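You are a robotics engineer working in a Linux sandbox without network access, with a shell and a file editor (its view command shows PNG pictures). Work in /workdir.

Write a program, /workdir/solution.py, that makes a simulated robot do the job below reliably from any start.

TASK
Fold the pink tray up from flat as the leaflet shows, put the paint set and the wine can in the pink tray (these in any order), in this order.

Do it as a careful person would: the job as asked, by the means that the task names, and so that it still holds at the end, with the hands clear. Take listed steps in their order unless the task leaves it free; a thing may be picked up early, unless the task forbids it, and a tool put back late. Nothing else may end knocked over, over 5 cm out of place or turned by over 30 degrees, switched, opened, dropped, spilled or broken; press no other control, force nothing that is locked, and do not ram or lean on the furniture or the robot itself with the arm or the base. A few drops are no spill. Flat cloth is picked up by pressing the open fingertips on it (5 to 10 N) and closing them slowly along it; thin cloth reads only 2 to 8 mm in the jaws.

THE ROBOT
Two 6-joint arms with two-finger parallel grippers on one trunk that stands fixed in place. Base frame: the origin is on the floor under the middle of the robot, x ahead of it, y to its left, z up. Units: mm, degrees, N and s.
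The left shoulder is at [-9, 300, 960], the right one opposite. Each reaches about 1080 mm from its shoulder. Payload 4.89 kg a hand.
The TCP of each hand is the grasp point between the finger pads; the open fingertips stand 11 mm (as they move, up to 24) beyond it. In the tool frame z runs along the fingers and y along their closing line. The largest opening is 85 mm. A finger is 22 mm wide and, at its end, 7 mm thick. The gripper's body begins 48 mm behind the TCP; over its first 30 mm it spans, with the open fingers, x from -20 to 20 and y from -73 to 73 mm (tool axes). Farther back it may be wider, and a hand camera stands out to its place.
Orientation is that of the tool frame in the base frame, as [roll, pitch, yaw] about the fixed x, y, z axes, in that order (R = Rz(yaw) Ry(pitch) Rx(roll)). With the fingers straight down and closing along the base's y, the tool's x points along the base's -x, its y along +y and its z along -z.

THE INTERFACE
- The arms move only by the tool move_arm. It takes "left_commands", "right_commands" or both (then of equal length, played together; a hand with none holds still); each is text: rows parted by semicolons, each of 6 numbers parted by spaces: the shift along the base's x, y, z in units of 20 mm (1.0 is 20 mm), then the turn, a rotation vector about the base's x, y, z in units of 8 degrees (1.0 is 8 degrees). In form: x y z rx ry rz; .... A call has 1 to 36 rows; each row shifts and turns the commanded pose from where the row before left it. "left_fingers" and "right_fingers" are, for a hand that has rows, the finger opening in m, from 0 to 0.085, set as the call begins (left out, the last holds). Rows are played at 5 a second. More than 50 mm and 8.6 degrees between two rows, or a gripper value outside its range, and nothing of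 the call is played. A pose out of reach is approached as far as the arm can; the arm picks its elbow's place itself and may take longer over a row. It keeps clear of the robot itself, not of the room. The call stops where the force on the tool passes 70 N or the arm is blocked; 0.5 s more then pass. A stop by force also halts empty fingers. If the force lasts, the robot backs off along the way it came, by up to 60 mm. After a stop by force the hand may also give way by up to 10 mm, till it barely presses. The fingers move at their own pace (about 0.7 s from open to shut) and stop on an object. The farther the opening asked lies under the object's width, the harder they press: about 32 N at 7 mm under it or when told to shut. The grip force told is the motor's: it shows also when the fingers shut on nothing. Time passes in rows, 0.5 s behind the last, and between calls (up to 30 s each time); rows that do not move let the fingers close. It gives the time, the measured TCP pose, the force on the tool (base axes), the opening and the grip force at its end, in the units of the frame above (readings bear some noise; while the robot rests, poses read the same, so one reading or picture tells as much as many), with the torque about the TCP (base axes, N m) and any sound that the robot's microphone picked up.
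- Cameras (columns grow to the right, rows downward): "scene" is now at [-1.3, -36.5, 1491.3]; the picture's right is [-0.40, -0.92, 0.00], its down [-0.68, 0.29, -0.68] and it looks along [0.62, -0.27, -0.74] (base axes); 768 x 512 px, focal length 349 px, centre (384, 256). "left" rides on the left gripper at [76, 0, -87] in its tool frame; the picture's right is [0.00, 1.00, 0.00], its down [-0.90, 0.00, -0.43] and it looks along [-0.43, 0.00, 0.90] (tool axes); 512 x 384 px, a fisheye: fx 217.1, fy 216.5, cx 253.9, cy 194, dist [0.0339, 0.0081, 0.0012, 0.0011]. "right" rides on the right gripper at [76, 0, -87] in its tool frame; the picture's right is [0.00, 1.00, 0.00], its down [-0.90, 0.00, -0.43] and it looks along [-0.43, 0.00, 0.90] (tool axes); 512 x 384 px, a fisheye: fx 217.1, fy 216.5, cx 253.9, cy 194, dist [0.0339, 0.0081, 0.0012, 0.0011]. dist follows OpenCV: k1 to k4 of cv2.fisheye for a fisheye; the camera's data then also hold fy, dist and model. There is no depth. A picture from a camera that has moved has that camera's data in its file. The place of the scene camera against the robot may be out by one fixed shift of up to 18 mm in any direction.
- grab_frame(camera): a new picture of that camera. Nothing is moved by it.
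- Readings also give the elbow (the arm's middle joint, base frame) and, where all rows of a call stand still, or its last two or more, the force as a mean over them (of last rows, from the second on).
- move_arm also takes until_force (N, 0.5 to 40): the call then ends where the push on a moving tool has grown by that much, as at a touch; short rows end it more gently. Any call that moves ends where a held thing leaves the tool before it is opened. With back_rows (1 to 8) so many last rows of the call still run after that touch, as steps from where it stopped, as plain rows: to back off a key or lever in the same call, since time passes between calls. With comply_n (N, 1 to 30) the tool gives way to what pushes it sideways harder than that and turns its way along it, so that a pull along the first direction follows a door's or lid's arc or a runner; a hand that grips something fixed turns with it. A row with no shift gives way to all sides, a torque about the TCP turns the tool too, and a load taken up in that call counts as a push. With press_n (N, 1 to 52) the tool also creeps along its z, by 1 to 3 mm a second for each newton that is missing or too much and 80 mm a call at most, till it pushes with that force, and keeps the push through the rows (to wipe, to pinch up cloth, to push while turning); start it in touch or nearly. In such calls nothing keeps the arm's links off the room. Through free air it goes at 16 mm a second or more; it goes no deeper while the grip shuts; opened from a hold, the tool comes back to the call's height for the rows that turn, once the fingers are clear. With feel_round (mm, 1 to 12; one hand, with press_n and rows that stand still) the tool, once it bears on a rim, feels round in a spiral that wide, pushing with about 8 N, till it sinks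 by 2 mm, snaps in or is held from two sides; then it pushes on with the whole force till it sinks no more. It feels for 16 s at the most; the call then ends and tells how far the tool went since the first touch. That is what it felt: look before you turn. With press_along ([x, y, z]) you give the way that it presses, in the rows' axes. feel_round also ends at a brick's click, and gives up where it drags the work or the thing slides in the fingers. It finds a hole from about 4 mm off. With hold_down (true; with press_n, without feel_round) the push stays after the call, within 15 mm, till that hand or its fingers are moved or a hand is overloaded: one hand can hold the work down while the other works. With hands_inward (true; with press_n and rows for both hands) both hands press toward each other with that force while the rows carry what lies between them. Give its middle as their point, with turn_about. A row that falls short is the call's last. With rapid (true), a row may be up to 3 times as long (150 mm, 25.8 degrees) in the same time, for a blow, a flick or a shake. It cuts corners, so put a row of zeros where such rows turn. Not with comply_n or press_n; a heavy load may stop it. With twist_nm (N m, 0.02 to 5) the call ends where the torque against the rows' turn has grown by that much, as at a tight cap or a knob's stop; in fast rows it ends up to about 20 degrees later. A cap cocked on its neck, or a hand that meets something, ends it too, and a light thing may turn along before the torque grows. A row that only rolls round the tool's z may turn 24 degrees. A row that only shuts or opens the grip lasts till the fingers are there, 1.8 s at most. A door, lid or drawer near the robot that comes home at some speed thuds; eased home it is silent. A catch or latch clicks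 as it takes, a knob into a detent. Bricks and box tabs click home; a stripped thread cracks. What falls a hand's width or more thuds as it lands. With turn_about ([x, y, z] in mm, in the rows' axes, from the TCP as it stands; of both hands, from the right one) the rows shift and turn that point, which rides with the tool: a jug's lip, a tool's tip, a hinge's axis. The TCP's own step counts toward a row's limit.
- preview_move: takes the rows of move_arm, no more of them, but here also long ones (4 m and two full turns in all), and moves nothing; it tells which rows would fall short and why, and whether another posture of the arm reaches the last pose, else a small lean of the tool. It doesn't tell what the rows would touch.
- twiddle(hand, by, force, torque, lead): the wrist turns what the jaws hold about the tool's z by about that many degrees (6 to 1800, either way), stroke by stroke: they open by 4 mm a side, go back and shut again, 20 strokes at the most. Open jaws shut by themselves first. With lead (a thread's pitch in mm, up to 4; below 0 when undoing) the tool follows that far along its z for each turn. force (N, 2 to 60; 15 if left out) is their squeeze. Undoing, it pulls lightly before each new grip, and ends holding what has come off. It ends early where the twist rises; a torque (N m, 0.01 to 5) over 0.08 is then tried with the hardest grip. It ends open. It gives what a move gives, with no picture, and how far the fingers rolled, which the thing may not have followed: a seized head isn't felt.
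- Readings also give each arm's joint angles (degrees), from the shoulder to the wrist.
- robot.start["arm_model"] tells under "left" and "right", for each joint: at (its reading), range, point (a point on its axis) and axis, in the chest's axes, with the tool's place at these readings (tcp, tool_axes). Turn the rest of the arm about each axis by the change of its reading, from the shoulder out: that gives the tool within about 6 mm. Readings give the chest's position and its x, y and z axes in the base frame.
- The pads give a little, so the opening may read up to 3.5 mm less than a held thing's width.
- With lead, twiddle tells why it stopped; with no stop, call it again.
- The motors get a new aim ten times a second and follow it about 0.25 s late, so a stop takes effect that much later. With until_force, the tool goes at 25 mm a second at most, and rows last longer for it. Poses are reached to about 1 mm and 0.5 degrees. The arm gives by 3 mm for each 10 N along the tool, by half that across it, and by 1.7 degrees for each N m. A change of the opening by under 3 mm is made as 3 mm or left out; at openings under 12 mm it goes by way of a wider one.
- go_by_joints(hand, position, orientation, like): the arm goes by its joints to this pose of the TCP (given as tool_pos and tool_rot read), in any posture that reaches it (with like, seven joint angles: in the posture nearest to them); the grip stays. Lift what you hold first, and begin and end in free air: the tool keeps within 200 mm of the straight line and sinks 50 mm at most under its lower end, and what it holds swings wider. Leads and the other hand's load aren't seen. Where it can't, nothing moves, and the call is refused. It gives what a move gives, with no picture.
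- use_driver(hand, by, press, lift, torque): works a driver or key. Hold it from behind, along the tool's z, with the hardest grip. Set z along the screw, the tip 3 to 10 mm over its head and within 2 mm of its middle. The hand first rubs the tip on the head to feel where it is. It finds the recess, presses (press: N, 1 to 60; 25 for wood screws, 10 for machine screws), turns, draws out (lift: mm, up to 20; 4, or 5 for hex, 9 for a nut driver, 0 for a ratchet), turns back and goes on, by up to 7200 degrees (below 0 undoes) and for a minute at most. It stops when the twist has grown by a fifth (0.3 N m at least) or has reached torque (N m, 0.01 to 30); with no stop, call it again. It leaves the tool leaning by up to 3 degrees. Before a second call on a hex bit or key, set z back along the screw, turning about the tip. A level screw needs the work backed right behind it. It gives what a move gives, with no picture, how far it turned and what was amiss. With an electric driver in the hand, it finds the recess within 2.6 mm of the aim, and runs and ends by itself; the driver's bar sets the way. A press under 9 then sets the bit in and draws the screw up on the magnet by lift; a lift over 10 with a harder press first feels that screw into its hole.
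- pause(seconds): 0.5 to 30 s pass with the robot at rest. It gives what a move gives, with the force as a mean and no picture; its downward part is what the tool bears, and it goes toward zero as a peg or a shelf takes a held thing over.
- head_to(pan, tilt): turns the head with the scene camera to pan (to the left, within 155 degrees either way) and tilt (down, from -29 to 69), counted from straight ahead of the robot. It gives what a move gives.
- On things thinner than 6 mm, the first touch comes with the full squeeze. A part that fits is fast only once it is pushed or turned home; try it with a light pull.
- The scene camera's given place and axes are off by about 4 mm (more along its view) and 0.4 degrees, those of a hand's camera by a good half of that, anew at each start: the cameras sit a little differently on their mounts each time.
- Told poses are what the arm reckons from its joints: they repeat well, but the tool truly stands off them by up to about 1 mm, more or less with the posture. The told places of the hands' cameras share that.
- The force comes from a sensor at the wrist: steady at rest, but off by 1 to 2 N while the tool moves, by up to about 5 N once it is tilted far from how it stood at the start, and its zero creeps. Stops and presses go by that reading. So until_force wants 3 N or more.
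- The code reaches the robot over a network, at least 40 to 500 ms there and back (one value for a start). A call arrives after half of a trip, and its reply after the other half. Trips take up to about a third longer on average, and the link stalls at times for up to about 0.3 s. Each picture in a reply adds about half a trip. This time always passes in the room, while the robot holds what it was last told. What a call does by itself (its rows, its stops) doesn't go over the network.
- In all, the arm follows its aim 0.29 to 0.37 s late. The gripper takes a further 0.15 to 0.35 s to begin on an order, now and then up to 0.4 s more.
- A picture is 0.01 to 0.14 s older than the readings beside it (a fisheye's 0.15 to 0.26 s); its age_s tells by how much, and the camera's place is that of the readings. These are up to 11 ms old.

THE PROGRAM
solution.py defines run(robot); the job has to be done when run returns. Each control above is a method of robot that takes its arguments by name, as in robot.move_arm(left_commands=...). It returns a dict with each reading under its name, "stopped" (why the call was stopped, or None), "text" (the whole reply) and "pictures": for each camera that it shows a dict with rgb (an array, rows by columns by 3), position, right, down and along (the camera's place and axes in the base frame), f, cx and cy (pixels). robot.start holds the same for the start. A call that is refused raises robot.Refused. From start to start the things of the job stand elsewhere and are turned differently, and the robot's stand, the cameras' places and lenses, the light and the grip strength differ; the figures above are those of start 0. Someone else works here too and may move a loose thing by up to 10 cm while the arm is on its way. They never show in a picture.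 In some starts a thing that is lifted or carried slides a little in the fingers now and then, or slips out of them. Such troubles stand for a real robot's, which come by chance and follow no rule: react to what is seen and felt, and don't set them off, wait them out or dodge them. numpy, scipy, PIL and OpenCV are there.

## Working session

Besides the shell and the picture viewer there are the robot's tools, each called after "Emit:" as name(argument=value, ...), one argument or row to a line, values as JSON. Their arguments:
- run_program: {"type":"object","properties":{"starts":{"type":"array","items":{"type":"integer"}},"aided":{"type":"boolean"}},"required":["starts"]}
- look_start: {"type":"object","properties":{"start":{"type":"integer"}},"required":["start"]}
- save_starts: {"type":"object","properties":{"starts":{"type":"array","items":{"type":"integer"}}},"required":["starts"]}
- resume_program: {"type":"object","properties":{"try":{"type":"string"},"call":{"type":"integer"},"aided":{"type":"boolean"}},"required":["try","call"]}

Start 0 reads:
clock: 0.0
left_tool_pos: [560.0, -21.5, 1046.9]
left_tool_rot: [-180.0, 0.0, -179.9]
left_ft_force: [0.0, 0.0, 0.0]
left_moment: [0.0, 0.0, 0.0]
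left_finger_gap: 85.1
left_finger_force: 0.2
left_joint angles: [29.9, 23.1, 0.0, 76.0, 99.1, 90.0, 29.9]
left_elbow: [201.0, 331.0, 1350.9]
right_tool_pos: [556.3, -583.8, 1057.3]
right_tool_rot: [180.0, -0.1, -180.0]
right_ft_force: [0.0, 0.0, 0.0]
right_moment: [0.0, 0.0, 0.0]
right_finger_gap: 85.1
right_finger_force: 0.0
right_joint angles: [-33.2, 3.1, 0.0, 99.5, 102.5, 90.0, -33.2]
right_elbow: [83.0, -425.9, 1384.0]
chest position: [0.3, -0.0, 960.0]
chest axes: [[1.0, 0.0004, 0.0], [-0.0004, 1.0, 0.0], [0.0, 0.0, 1.0]]
head pan, tilt: [-23.3, 47.5]
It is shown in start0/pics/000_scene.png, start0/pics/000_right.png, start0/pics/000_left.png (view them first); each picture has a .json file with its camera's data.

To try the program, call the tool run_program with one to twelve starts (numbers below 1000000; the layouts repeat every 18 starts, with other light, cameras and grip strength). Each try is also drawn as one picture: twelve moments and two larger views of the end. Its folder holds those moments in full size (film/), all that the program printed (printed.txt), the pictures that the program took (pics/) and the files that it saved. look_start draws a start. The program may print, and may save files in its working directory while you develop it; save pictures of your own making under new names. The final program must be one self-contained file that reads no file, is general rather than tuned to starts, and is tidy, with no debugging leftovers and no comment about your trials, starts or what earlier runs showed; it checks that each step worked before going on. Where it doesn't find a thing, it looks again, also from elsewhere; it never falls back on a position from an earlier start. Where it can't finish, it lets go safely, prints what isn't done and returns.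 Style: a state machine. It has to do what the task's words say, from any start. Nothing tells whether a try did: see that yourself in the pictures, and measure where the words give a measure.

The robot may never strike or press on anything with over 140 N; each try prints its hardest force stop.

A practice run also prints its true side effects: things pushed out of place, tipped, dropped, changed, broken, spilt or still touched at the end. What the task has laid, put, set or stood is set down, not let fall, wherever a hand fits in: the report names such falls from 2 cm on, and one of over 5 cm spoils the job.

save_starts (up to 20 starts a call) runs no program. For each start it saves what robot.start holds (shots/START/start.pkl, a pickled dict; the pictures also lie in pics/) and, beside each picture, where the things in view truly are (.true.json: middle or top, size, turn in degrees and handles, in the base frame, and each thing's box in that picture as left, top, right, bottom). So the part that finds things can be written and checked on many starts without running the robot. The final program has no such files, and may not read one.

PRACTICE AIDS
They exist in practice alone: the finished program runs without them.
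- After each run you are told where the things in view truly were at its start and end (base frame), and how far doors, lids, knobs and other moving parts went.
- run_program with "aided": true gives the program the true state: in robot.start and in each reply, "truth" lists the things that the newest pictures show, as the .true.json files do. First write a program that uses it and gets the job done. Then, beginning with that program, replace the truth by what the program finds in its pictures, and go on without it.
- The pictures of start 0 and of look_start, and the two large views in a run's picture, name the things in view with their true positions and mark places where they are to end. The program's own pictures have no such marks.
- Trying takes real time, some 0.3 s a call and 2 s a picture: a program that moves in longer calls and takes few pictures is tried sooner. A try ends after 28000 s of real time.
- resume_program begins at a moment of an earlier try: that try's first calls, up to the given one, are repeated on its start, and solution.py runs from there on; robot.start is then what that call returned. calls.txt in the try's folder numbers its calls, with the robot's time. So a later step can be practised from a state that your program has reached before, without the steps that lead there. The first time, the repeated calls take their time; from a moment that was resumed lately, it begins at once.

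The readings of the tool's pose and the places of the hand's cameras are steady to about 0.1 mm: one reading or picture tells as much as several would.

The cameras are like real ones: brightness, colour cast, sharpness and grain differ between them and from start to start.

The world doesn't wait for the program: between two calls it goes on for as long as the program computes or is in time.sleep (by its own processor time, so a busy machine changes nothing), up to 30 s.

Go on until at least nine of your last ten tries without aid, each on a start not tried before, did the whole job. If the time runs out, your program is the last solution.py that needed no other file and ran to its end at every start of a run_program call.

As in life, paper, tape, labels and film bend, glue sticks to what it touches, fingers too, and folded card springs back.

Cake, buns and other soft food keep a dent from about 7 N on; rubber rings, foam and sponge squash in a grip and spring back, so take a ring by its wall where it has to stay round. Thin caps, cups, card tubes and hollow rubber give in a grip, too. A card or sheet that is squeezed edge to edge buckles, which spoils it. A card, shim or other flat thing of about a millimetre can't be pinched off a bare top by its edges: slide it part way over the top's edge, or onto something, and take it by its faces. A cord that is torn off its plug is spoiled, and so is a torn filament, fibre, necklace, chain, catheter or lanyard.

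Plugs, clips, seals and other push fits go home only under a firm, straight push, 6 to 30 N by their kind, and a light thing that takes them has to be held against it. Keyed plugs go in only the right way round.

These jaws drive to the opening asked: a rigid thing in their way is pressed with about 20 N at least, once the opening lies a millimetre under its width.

```bash
cd /workdir; ls -laR . | head -50; cat start0/pics/*.json; nproc; free -g; python3 -V
```

```text
.:
total 16
drwxr-xr-x  4 agent agent 4096 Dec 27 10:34 .
drwxr-xr-x 22 root  root  4096 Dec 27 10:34 ..
drwxr-xr-x  2 agent agent 4096 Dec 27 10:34 pics
drwxr-xr-x  3 agent agent 4096 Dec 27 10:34 start0

./pics:
total 8
drwxr-xr-x 2 agent agent 4096 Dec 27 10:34 .
drwxr-xr-x 4 agent agent 4096 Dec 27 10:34 ..

./start0:
total 12
drwxr-xr-x 3 agent agent 4096 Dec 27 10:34 .
drwxr-xr-x 4 agent agent 4096 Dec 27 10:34 ..
drwxr-xr-x 2 agent agent 4096 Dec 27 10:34 pics

./start0/pics:
total 1200
drwxr-xr-x 2 agent agent   4096 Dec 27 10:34 .
drwxr-xr-x 3 agent agent   4096 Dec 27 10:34 ..
-rw-r--r-- 1 agent agent    269 Jan  1  1970 000_left.json
-rw-r--r-- 1 agent agent 247415 Jan  1  1970 000_left.png
-rw-r--r-- 1 agent agent    270 Jan  1  1970 000_right.json
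-rw-r--r-- 1 agent agent 300549 Jan  1  1970 000_right.png
-rw-r--r-- 1 agent agent    196 Jan  1  1970 000_scene.json
-rw-r--r-- 1 agent agent 654383 Jan  1  1970 000_scene.png
{"position": [485.2, -21.4, 1135.0], "right": [-0.0009, 1.0, -0.001], "down": [0.9023, 0.0012, 0.4311], "along": [0.4311, -0.0006, -0.9023], "f": 217.1, "cx": 253.9, "cy": 194.0, "fy": 216.5, "dist": [0.0339, 0.0081, 0.0012, 0.0011], "model": "fisheye", "age_s": 0.223}{"position": [479.9, -583.7, 1143.6], "right": [-0.0003, 1.0, -0.0005], "down": [0.9029, 0.0005, 0.4298], "along": [0.4298, -0.0004, -0.9029], "f": 217.1, "cx": 253.9, "cy": 194.0, "fy": 216.5, "dist": [0.0339, 0.0081, 0.0012, 0.0011], "model": "fisheye", "age_s": 0.22}{"position": [-1.3, -36.5, 1491.3], "right": [-0.3953, -0.9185, 0.0], "down": [-0.6776, 0.2916, -0.6751], "along": [0.6201, -0.2669, -0.7377], "f": 349.3, "cx": 384.0, "cy": 256.0, "age_s": 0.018}2
               total        used        free      shared  buff/cache   available
Mem:               3           0           3           0           0           3
Swap:              0           0           0
Python 3.13.15
```

View /workdir/start0/pics/000_scene.png

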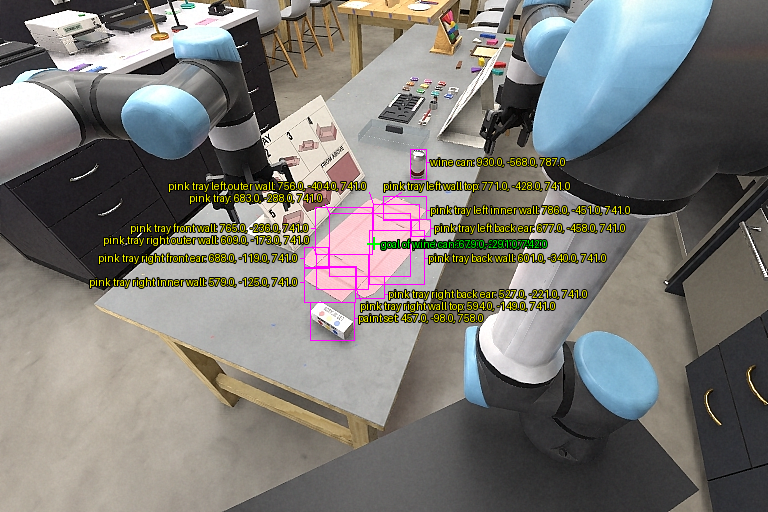

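View /workdir/start0/pics/000_right.png

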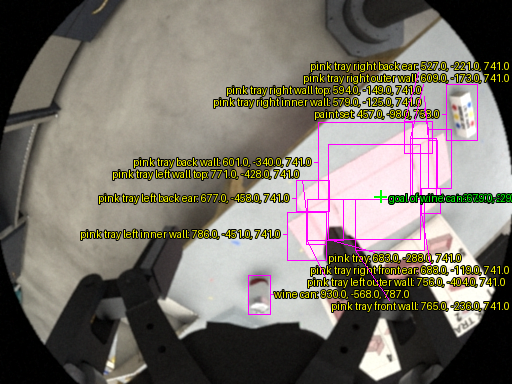

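View /workdir/start0/pics/000_left.png

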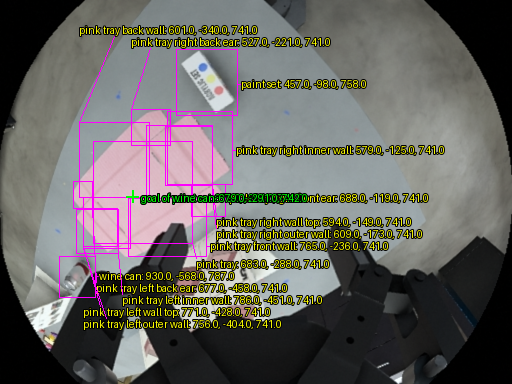

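Emit:
save_starts(
  starts=[0,1,2,3,4,5,6,7,8,9,10,11,12,13,14,15,16,17],
)

```text
shots/0: start.pkl, pics/000_scene.true.json, pics/000_right.true.json, pics/000_left.true.json
shots/1: start.pkl, pics/000_scene.true.json, pics/000_right.true.json, pics/000_left.true.json
shots/2: start.pkl, pics/000_scene.true.json, pics/000_right.true.json, pics/000_left.true.json
shots/3: start.pkl, pics/000_scene.true.json, pics/000_right.true.json, pics/000_left.true.json
shots/4: start.pkl, pics/000_scene.true.json, pics/000_right.true.json, pics/000_left.true.json
shots/5: start.pkl, pics/000_scene.true.json, pics/000_right.true.json, pics/000_left.true.json
shots/6: start.pkl, pics/000_scene.true.json, pics/000_right.true.json, pics/000_left.true.json
shots/7: start.pkl, pics/000_scene.true.json, pics/000_right.true.json, pics/000_left.true.json
shots/8: start.pkl, pics/000_scene.true.json, pics/000_right.true.json, pics/000_left.true.json
shots/9: start.pkl, pics/000_scene.true.json, pics/000_right.true.json, pics/000_left.true.json
shots/10: start.pkl, pics/000_scene.true.json, pics/000_right.true.json, pics/000_left.true.json
shots/11: start.pkl, pics/000_scene.true.json, pics/000_right.true.json, pics/000_left.true.json
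shots/12: start.pkl, pics/000_scene.true.json, pics/000_right.true.json, pics/000_left.true.json
shots/13: start.pkl, pics/000_scene.true.json, pics/000_right.true.json, pics/000_left.true.json
shots/14: start.pkl, pics/000_scene.true.json, pics/000_right.true.json, pics/000_left.true.json
shots/15: start.pkl, pics/000_scene.true.json, pics/000_right.true.json, pics/000_left.true.json
shots/16: start.pkl, pics/000_scene.true.json, pics/000_right.true.json, pics/000_left.true.json
shots/17: start.pkl, pics/000_scene.true.json, pics/000_right.true.json, pics/000_left.true.json
```

```bash
cd /workdir; ls shots/0 shots/0/pics; cat shots/0/pics/000_scene.true.json; python3 -c "
import pickle
d=pickle.load(open('shots/0/start.pkl','rb'))
for k,v in d.items():
    if k=='pictures':
        for c,p in v.items(): print(c,{a:(b if a!='rgb' else b.shape) for a,b in p.items()})
    else: print(k,':',v)
"
```

```text
shots/0:
pics
start.pkl

shots/0/pics:
000_left.json
000_left.png
000_left.true.json
000_right.json
000_right.png
000_right.true.json
000_scene.json
000_scene.png
000_scene.true.json
{"time_s": 0.0, "things": [{"name": "pink tray", "centre": [683.0, -288.0, 741.0], "size": [221.0, 142.0, 2.0], "yaw": 122.0, "tilt": 0, "foot_top_z": [740.0, 742.0], "box": [329, 213, 410, 276]}, {"name": "paint set", "centre": [457.0, -98.0, 758.0], "size": [102.0, 35.0, 36.0], "yaw": -148.0, "tilt": 0, "foot_top_z": [740.0, 776.0], "box": [310, 302, 354, 340]}, {"name": "pink tray inside", "top": [679.0, -291.0, 742.0], "size": [182.0, 116.0], "yaw": 122.0}, {"name": "wine can", "centre": [930.0, -568.0, 787.0], "size": [53.0, 53.0, 95.0], "yaw": 149.0, "tilt": 0, "foot_top_z": [740.0, 835.0], "box": [410, 149, 426, 179]}, {"name": "pink tray right inner wall", "centre": [579.0, -125.0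, 741.0], "handles": [[569.0, -110.0, 741.0]], "moves": "turns", "axis": [0.84, 0.54, 0.0], "pivot": [593.0, -147.0, 741.0], "now": -0.0, "shut_open": [90.0, 0.0], "box": [304, 267, 355, 302]}, {"name": "pink tray right wall top", "centre": [594.0, -149.0, 741.0], "moves": "turns", "axis": [0.84, 0.54, 0.0], "pivot": [595.0, -151.0, 741.0], "now": -0.0, "shut_open": [90.0, 0.0], "box": [316, 266, 356, 289]}, {"name": "pink tray right outer wall", "centre": [609.0, -173.0, 741.0], "moves": "turns", "axis": [0.84, 0.54, 0.0], "pivot": [623.0, -195.0, 741.0], "now": 0.0, "shut_open": [90.0, 0.0], "box": [316, 254, 368, 289]}, {"name": "pink tray right front ear", "centre": [688.0, -119.0, 741.0], "handles": [[670.0, -98.0, 741.0]], "moves": "turns", "axis": [0.84, 0.54, 0.0], "pivot": [707.0, -145.0, 741.0], "now": -0.0, "shut_open": [90.0, 0.0], "box": [304, 247, 328, 268]}, {"name": "pink tray left back ear", "centre": [677.0, -458.0, 741.0], "handles": [[695.0, -479.0, 741.0]], "moves": "turns", "axis": [-0.84, -0.54, 0.0], "pivot": [659.0, -432.0, 741.0], "now": -0.0, "shut_open": [90.0, 0.0], "box": [411, 219, 430, 236]}, {"name": "pink tray right back ear", "centre": [527.0, -221.0, 741.0], "handles": [[516.0, -196.0, 741.0]], "moves": "turns", "axis": [0.84, 0.54, 0.0], "pivot": [542.0, -249.0, 741.0], "now": -0.0, "shut_open": [90.0, 0.0], "box": [355, 276, 384, 298]}, {"name": "pink tray back wall", "centre": [601.0, -340.0, 741.0], "moves": "turns", "axis": [-0.54, 0.84, 0.0], "pivot": [623.0, -326.0, 741.0], "now": -0.0, "shut_open": [90.0, 0.0], "box": [369, 230, 424, 284]}, {"name": "pink tray left inner wall", "centre": [786.0, -451.0, 741.0], "handles": [[796.0, -466.0, 741.0]], "moves": "turns", "axis": [-0.84, -0.54, 0.0], "pivot": [773.0, -430.0, 741.0], "now":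 -0.0, "shut_open": [90.0, 0.0], "box": [383, 196, 426, 219]}, {"name": "pink tray left wall top", "centre": [771.0, -428.0, 741.0], "moves": "turns", "axis": [-0.84, -0.54, 0.0], "pivot": [770.0, -426.0, 741.0], "now": -0.0, "shut_open": [90.0, 0.0], "box": [383, 204, 419, 220]}, {"name": "pink tray left outer wall", "centre": [756.0, -404.0, 741.0], "moves": "turns", "axis": [-0.84, -0.54, 0.0], "pivot": [742.0, -382.0, 741.0], "now": 0.0, "shut_open": [90.0, 0.0], "box": [373, 204, 419, 230]}, {"name": "pink tray front wall", "centre": [765.0, -236.0, 741.0], "moves": "turns", "axis": [0.54, -0.84, 0.0], "pivot": [743.0, -250.0, 741.0], "now": -0.0, "shut_open": [90.0, 0.0], "box": [315, 207, 372, 254]}]}stopped : None
text : clock: 0.0
left_tool_pos: [560.0, -21.5, 1046.9]
left_tool_rot: [-180.0, 0.0, -179.9]
left_ft_force: [0.0, 0.0, 0.0]
left_moment: [0.0, 0.0, 0.0]
left_finger_gap: 85.1
left_finger_force: 0.2
left_joint angles: [29.9, 23.1, 0.0, 76.0, 99.1, 90.0, 29.9]
left_elbow: [201.0, 331.0, 1350.9]
right_tool_pos: [556.3, -583.8, 1057.3]
right_tool_rot: [180.0, -0.1, -180.0]
right_ft_force: [0.0, 0.0, 0.0]
right_moment: [0.0, 0.0, 0.0]
right_finger_gap: 85.1
right_finger_force: 0.0
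right_joint angles: [-33.2, 3.1, 0.0, 99.5, 102.5, 90.0, -33.2]
right_elbow: [83.0, -425.9, 1384.0]
chest position: [0.3, -0.0, 960.0]
chest axes: [[1.0, 0.0004, 0.0], [-0.0004, 1.0, 0.0], [0.0, 0.0, 1.0]]
head pan, tilt: [-23.3, 47.5]
clock : 0.0
left_tool_pos : [560.0, -21.5, 1046.9]
left_tool_rot : [-180.0, 0.0, -179.9]
left_ft_force : [0.0, 0.0, 0.0]
left_moment : [0.0, 0.0, 0.0]
left_finger_gap : 85.1
left_finger_force : 0.2
left_joint angles : [29.9, 23.1, 0.0, 76.0, 99.1, 90.0, 29.9]
left_elbow : [201.0, 331.0, 1350.9]
right_tool_pos : [556.3, -583.8, 1057.3]
right_tool_rot : [180.0, -0.1, -180.0]
right_ft_force : [0.0, 0.0, 0.0]
right_moment : [0.0, 0.0, 0.0]
right_finger_gap : 85.1
right_finger_force : 0.0
right_joint angles : [-33.2, 3.1, 0.0, 99.5, 102.5, 90.0, -33.2]
right_elbow : [83.0, -425.9, 1384.0]
chest position : [0.3, -0.0, 960.0]
chest axes : [[1.0, 0.0004, 0.0], [-0.0004, 1.0, 0.0], [0.0, 0.0, 1.0]]
head pan, tilt : [-23.3, 47.5]
scene {'position': array([-1.3000e+00, -3.6500e+01,  1.4913e+03]), 'right': array([-0.3953, -0.9185,  0.    ]), 'down': array([-0.6776,  0.2916, -0.6751]), 'along': array([ 0.6201, -0.2669, -0.7377]), 'f': 349.3, 'cx': 384.0, 'cy': 256.0, 'age_s': 0.018, 'rgb': (512, 768, 3)}
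right {'position': array([ 479.9, -583.7, 1143.6]), 'right': array([-3.e-04,  1.e+00, -5.e-04]), 'down': array([9.029e-01, 5.000e-04, 4.298e-01]), 'along': array([ 4.298e-01, -4.000e-04, -9.029e-01]), 'f': 217.1, 'cx': 253.9, 'cy': 194.0, 'fy': 216.5, 'dist': array([0.0339, 0.0081, 0.0012, 0.0011]), 'model': 'fisheye', 'age_s': 0.22, 'rgb': (384, 512, 3)}
left {'position': array([ 485.2,  -21.4, 1135. ]), 'right': array([-9.e-04,  1.e+00, -1.e-03]), 'down': array([0.9023, 0.0012, 0.4311]), 'along': array([ 4.311e-01, -6.000e-04, -9.023e-01]), 'f': 217.1, 'cx': 253.9, 'cy': 194.0, 'fy': 216.5, 'dist': array([0.0339, 0.0081, 0.0012, 0.0011]), 'model': 'fisheye', 'age_s': 0.223, 'rgb': (384, 512, 3)}
arm_model : {'left': {'at': [29.87, 23.09, 0.0, 76.03, 99.13, 90.02, 29.9], 'range': [[-170.0, 170.0], [-95.0, 112.0], [0.0, 0.0], [2.0, 164.0], [-66.0, 273.0], [-170.0, 170.0], [-175.0, 175.0]], 'point': [[60.0, 420.0, 0.0], [-8.7, 300.3, 0.0], [-8.7, 300.3, 0.0], [201.0, 330.9, 391.0], [536.7, 138.1, 328.8], [473.4, 28.0, 328.8], [560.1, -21.8, 228.9]], 'axis': [[0.0, 0.0, -1.0], [0.4981, 0.8671, 0.0], [0.0, 0.0, 0.0], [0.4981, 0.8671, 0.0], [-0.4981, -0.8671, 0.0], [0.8671, -0.4981, 0.0002], [-0.0004, -0.0002, 1.0]], 'slides': [False, False, False, False, False, False, False], 'tcp': [560.2, -21.8, 86.8], 'tool_axes': [[-1.0, -0.0006, -0.0004], [-0.0006, 1.0, 0.0002], [0.0004, 0.0002, -1.0]]}, 'right': {'at': [-33.16, 3.06, 0.0, 99.48, 102.47, 90.01, -33.16], 'range': [[-170.0, 170.0], [-95.0, 112.0], [0.0, 0.0], [2.0, 164.0], [-66.0, 273.0], [-170.0, 170.0], [-175.0, 175.0]], 'point': [[60.0, -420.0, 0.0], [135.5, -304.5, 0.0], [135.5, -304.5, 0.0], [82.8, -426.5, 424.4], [403.2, -635.8, 339.3], [472.6, -529.5, 339.3], [556.2, -584.1, 239.2]], 'axis': [[0.0, 0.0, 1.0], [0.5469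, 0.8372, 0.0], [0.0, 0.0, 0.0], [0.5469, 0.8372, 0.0], [-0.5469, -0.8372, 0.0], [-0.8372, 0.5469, 0.0011], [-0.001, 0.0005, -1.0]], 'slides': [False, False, False, False, False, False, False], 'tcp': [556.1, -584.1, 97.2], 'tool_axes': [[-1.0, 0.0, 0.001], [0.0, 1.0, 0.0005], [-0.001, 0.0005, -1.0]]}}
```

View /workdir/shots/0/pics/000_scene.png

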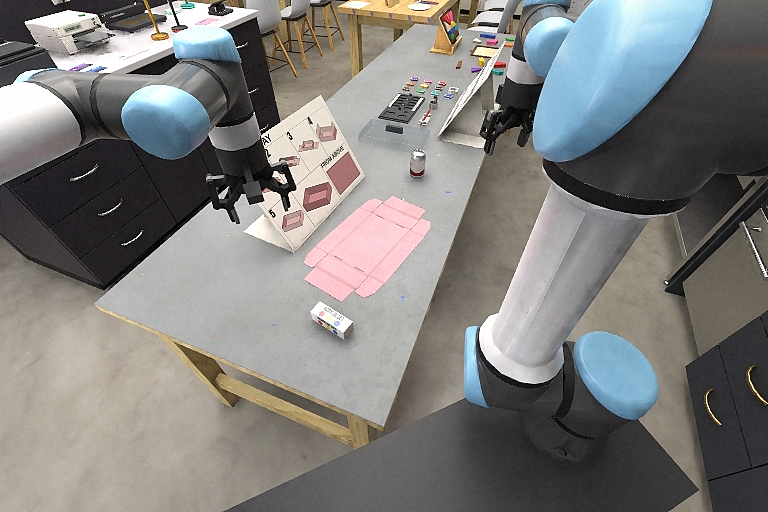

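```bash
cd /workdir; cat > /tmp/m.py <<'E'
from PIL import Image, ImageDraw
import json,pickle
for part in range(3):
    M=Image.new('RGB',(768*2,512*3))
    for i in range(6):
        s=part*6+i
        im=Image.open(f'shots/{s}/pics/000_scene.png').convert('RGB')
        ImageDraw.Draw(im).text((5,5),str(s),fill=(255,0,0))
        M.paste(im,((i%2)*768,(i//2)*512))
    M.save(f'/tmp/all{part}.png')
for s in range(18):
    d=pickle.load(open(f'shots/{s}/start.pkl','rb'))
    T={}
    for c in ['scene','left','right']:
        for t in json.load(open(f'shots/{s}/pics/000_{c}.true.json'))['things']: T[t['name']]=t
    print(s,d['left_tool_pos'],d['right_tool_pos'],d['chest position'],d['head pan, tilt'],d['pictures']['scene']['position'],d['pictures']['scene']['f'])
    for n,t in T.items():
        if 'size' in t: print('    ',n,t.get('centre',t.get('top')),t['size'],t['yaw'])
E
python3 /tmp/m.py
```

```text
0 [560.0, -21.5, 1046.9] [556.3, -583.8, 1057.3] [0.3, -0.0, 960.0] [-23.3, 47.5] [-1.3000e+00 -3.6500e+01  1.4913e+03] 349.3
     pink tray [683.0, -288.0, 741.0] [221.0, 142.0, 2.0] 122.0
     paint set [457.0, -98.0, 758.0] [102.0, 35.0, 36.0] -148.0
     pink tray inside [679.0, -291.0, 742.0] [182.0, 116.0] 122.0
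     wine can [930.0, -568.0, 787.0] [53.0, 53.0, 95.0] 149.0
1 [589.7, 196.2, 1080.4] [573.9, -287.4, 1017.3] [-0.0, -0.1, 960.0] [2.5, 43.2] [  10.7    4.2 1498.4] 349.8
     pink tray [777.0, -123.0, 741.0] [221.0, 142.0, 2.0] 144.0
     paint set [634.0, 263.0, 758.0] [102.0, 35.0, 36.0] -80.0
     pink tray inside [775.0, -126.0, 742.0] [182.0, 116.0] 144.0
     wine can [1057.0, -383.0, 787.0] [53.0, 53.0, 95.0] 116.0
     leaflet [955.0, 161.0, 873.0] [420.0, 193.0, 265.0] -27.0
2 [560.3, 2.2, 1001.0] [508.3, -410.4, 1019.3] [0.0, 0.1, 960.0] [-17.8, 48.8] [ 4.0000e-01 -2.7600e+01  1.4892e+03] 372.9
     pink tray [657.0, -210.0, 741.0] [221.0, 142.0, 2.0] -31.0
     paint set [380.0, -258.0, 758.0] [102.0, 35.0, 36.0] 45.0
     pink tray inside [659.0, -207.0, 742.0] [182.0, 116.0] -31.0
     wine can [980.0, -186.0, 787.0] [53.0, 53.0, 95.0] -60.0
     leaflet [590.0, 170.0, 873.0] [420.0, 193.0, 265.0] 8.0
3 [519.2, 212.6, 1021.4] [577.1, -232.5, 1022.4] [0.1, 0.0, 959.9] [-5.7, 53.5] [-1.400e+00 -8.400e+00  1.482e+03] 319.0
     pink tray [691.0, 52.0, 741.0] [221.0, 142.0, 2.0] -170.0
     paint set [321.0, 7.0, 758.0] [102.0, 35.0, 36.0] -48.0
     pink tray inside [691.0, 48.0, 742.0] [182.0, 116.0] -170.0
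     wine can [1030.0, 123.0, 787.0] [53.0, 53.0, 95.0] 111.0
     leaflet [662.0, 384.0, 873.0] [420.0, 193.0, 265.0] -10.0
4 [632.6, 263.0, 1031.1] [573.9, -275.1, 1011.8] [-0.1, 0.0, 960.0] [-2.6, 50.7] [   2.5   -4.  1486.4] 397.6
     pink tray [696.0, -11.0, 741.0] [221.0, 142.0, 2.0] 163.0
     paint set [368.0, -4.0, 758.0] [102.0, 35.0, 36.0] 134.0
     pink tray inside [694.0, -15.0, 742.0] [182.0, 116.0] 163.0
     wine can [999.0, 54.0, 787.0] [53.0, 53.0, 95.0] 112.0
     leaflet [674.0, 272.0, 873.0] [420.0, 193.0, 265.0] -2.0
5 [544.9, 237.0, 1016.4] [642.7, -332.4, 1007.9] [0.0, 0.0, 959.9] [-10.0, 53.4] [  -2.1  -14.7 1482.2] 357.6
     pink tray [637.0, 0.0, 741.0] [221.0, 142.0, 2.0] -177.0
     paint set [333.0, -28.0, 758.0] [102.0, 35.0, 36.0] -162.0
     pink tray inside [637.0, -4.0, 742.0] [182.0, 116.0] -177.0
     wine can [1004.0, -59.0, 787.0] [53.0, 53.0, 95.0] -161.0
     leaflet [612.0, 318.0, 873.0] [420.0, 193.0, 265.0] -2.0
6 [554.5, 86.0, 1027.8] [530.4, -430.2, 1031.5] [0.1, 0.1, 960.0] [-10.4, 49.5] [   2.4  -16.2 1488.1] 393.2
     pink tray [746.0, -159.0, 741.0] [221.0, 142.0, 2.0] 33.0
     paint set [391.0, -169.0, 758.0] [102.0, 35.0, 36.0] 42.0
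     pink tray inside [744.0, -156.0, 742.0] [182.0, 116.0] 33.0
     wine can [1006.0, -242.0, 787.0] [53.0, 53.0, 95.0] -49.0
     leaflet [626.0, 177.0, 873.0] [420.0, 193.0, 265.0] -14.0
7 [520.3, 207.2, 1079.5] [719.5, -337.4, 1018.0] [-0.1, 0.2, 960.1] [-2.7, 48.1] [   5.5   -4.2 1490.4] 300.3
     pink tray [740.0, -53.0, 741.0] [221.0, 142.0, 2.0] 16.0
     paint set [463.0, 25.0, 758.0] [102.0, 35.0, 36.0] -116.0
     pink tray inside [739.0, -49.0, 742.0] [182.0, 116.0] 16.0
     wine can [1033.0, 113.0, 787.0] [53.0, 53.0, 95.0] 91.0
     leaflet [719.0, 323.0, 873.0] [420.0, 193.0, 265.0] -10.0
8 [528.3, 187.3, 1078.5] [589.6, -222.1, 990.1] [0.1, 0.0, 960.0] [-7.8, 51.3] [ 9.0000e-01 -1.1900e+01  1.4853e+03] 317.6
     pink tray [762.0, 10.0, 741.0] [221.0, 142.0, 2.0] 27.0
     paint set [417.0, -28.0, 758.0] [102.0, 35.0, 36.0] -59.0
     pink tray inside [761.0, 13.0, 742.0] [182.0, 116.0] 27.0
     wine can [1033.0, 124.0, 787.0] [53.0, 53.0, 95.0] -49.0
     leaflet [593.0, 283.0, 873.0] [420.0, 193.0, 265.0] 9.0
9 [523.9, 199.3, 1018.4] [644.9, -377.8, 991.9] [0.1, 0.1, 960.0] [-2.1, 48.2] [   5.4   -3.3 1490.2] 351.8
     pink tray [726.0, -87.0, 741.0] [221.0, 142.0, 2.0] 138.0
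     paint set [420.0, -127.0, 758.0] [102.0, 35.0, 36.0] 87.0
     pink tray inside [723.0, -90.0, 742.0] [182.0, 116.0] 138.0
     wine can [921.0, 97.0, 787.0] [53.0, 53.0, 95.0] -111.0
     leaflet [596.0, 242.0, 873.0] [420.0, 193.0, 265.0] -15.0
10 [544.7, 131.9, 1064.7] [619.0, -366.5, 1002.4] [0.2, -0.0, 960.0] [-11.2, 52.9] [  -1.8  -16.6 1483. ] 315.6
     pink tray [726.0, -65.0, 741.0] [221.0, 142.0, 2.0] -14.0
     paint set [321.0, -33.0, 758.0] [102.0, 35.0, 36.0] 71.0
     pink tray inside [727.0, -61.0, 742.0] [182.0, 116.0] -14.0
     wine can [1024.0, -93.0, 787.0] [53.0, 53.0, 95.0] -33.0
     leaflet [750.0, 212.0, 873.0] [420.0, 193.0, 265.0] -4.0
11 [587.0, 243.5, 1036.2] [540.9, -263.6, 1006.4] [-0.1, -0.1, 960.0] [-2.7, 51.2] [   1.8   -4.3 1485.6] 333.7
     pink tray [659.0, -28.0, 741.0] [221.0, 142.0, 2.0] 0.0
     paint set [327.0, 30.0, 758.0] [102.0, 35.0, 36.0] -171.0
     pink tray inside [659.0, -24.0, 742.0] [182.0, 116.0] 0.0
     wine can [1050.0, 64.0, 787.0] [53.0, 53.0, 95.0] -9.0
     leaflet [594.0, 277.0, 873.0] [420.0, 193.0, 265.0] -21.0
12 [558.3, 48.1, 1078.8] [482.0, -362.7, 1057.1] [0.1, 0.2, 960.0] [-21.4, 49.6] [  -2.3  -32.8 1488. ] 304.4
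     pink tray [738.0, -155.0, 741.0] [221.0, 142.0, 2.0] 7.0
     paint set [402.0, -222.0, 758.0] [102.0, 35.0, 36.0] 20.0
     pink tray inside [737.0, -151.0, 742.0] [182.0, 116.0] 7.0
     wine can [1041.0, -147.0, 787.0] [53.0, 53.0, 95.0] 113.0
     leaflet [632.0, 161.0, 873.0] [420.0, 193.0, 265.0] -7.0
13 [536.2, 165.4, 1020.7] [683.1, -321.9, 1038.7] [-0.1, 0.0, 960.0] [0.3, 52.5] [2.0000e-01 5.0000e-01 1.4835e+03] 351.9
     pink tray [586.0, -61.0, 741.0] [221.0, 142.0, 2.0] -146.0
     paint set [316.0, -24.0, 758.0] [102.0, 35.0, 36.0] -41.0
     pink tray inside [589.0, -64.0, 742.0] [182.0, 116.0] -146.0
     wine can [1018.0, -12.0, 787.0] [53.0, 53.0, 95.0] 153.0
     leaflet [790.0, 228.0, 873.0] [420.0, 193.0, 265.0] -2.0
14 [598.0, 173.3, 986.0] [631.5, -502.9, 1043.7] [0.1, 0.1, 959.8] [-13.6, 48.5] [   2.5  -21.4 1489.7] 390.2
     pink tray [664.0, -141.0, 741.0] [221.0, 142.0, 2.0] -5.0
     paint set [390.0, -216.0, 758.0] [102.0, 35.0, 36.0] 73.0
     pink tray inside [664.0, -137.0, 742.0] [182.0, 116.0] -5.0
     wine can [1076.0, -131.0, 787.0] [53.0, 53.0, 95.0] -112.0
     leaflet [722.0, 179.0, 873.0] [420.0, 193.0, 265.0] -17.0
15 [582.0, 203.2, 999.6] [606.2, -286.4, 976.7] [0.1, -0.1, 959.9] [3.7, 51.4] [   1.6    5.6 1485.3] 344.3
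     pink tray [685.0, 20.0, 741.0] [221.0, 142.0, 2.0] -19.0
     paint set [326.0, 104.0, 758.0] [102.0, 35.0, 36.0] -114.0
     pink tray inside [686.0, 24.0, 742.0] [182.0, 116.0] -19.0
     wine can [1004.0, -70.0, 787.0] [53.0, 53.0, 95.0] -94.0
     leaflet [568.0, 357.0, 873.0] [420.0, 193.0, 265.0] -10.0
16 [523.0, 201.5, 997.8] [533.3, -373.6, 1002.7] [-0.0, 0.0, 960.1] [-12.3, 52.2] [-1.200e+00 -1.850e+01  1.484e+03] 296.8
     pink tray [695.0, -141.0, 741.0] [221.0, 142.0, 2.0] -157.0
     paint set [405.0, -14.0, 758.0] [102.0, 35.0, 36.0] 29.0
     pink tray inside [696.0, -145.0, 742.0] [182.0, 116.0] -157.0
     wine can [1041.0, 35.0, 787.0] [53.0, 53.0, 95.0] 67.0
     leaflet [733.0, 178.0, 873.0] [420.0, 193.0, 265.0] 1.0
17 [595.5, 246.5, 1060.8] [549.6, -246.7, 1059.7] [-0.1, -0.1, 960.1] [3.7, 50.2] [   2.9    5.8 1487.1] 386.2
     pink tray [680.0, 31.0, 741.0] [221.0, 142.0, 2.0] -42.0
     paint set [393.0, -11.0, 758.0] [102.0, 35.0, 36.0] -48.0
     pink tray inside [682.0, 34.0, 742.0] [182.0, 116.0] -42.0
     wine can [994.0, -19.0, 787.0] [53.0, 53.0, 95.0] 103.0
     leaflet [730.0, 354.0, 873.0] [420.0, 193.0, 265.0] -13.0
```

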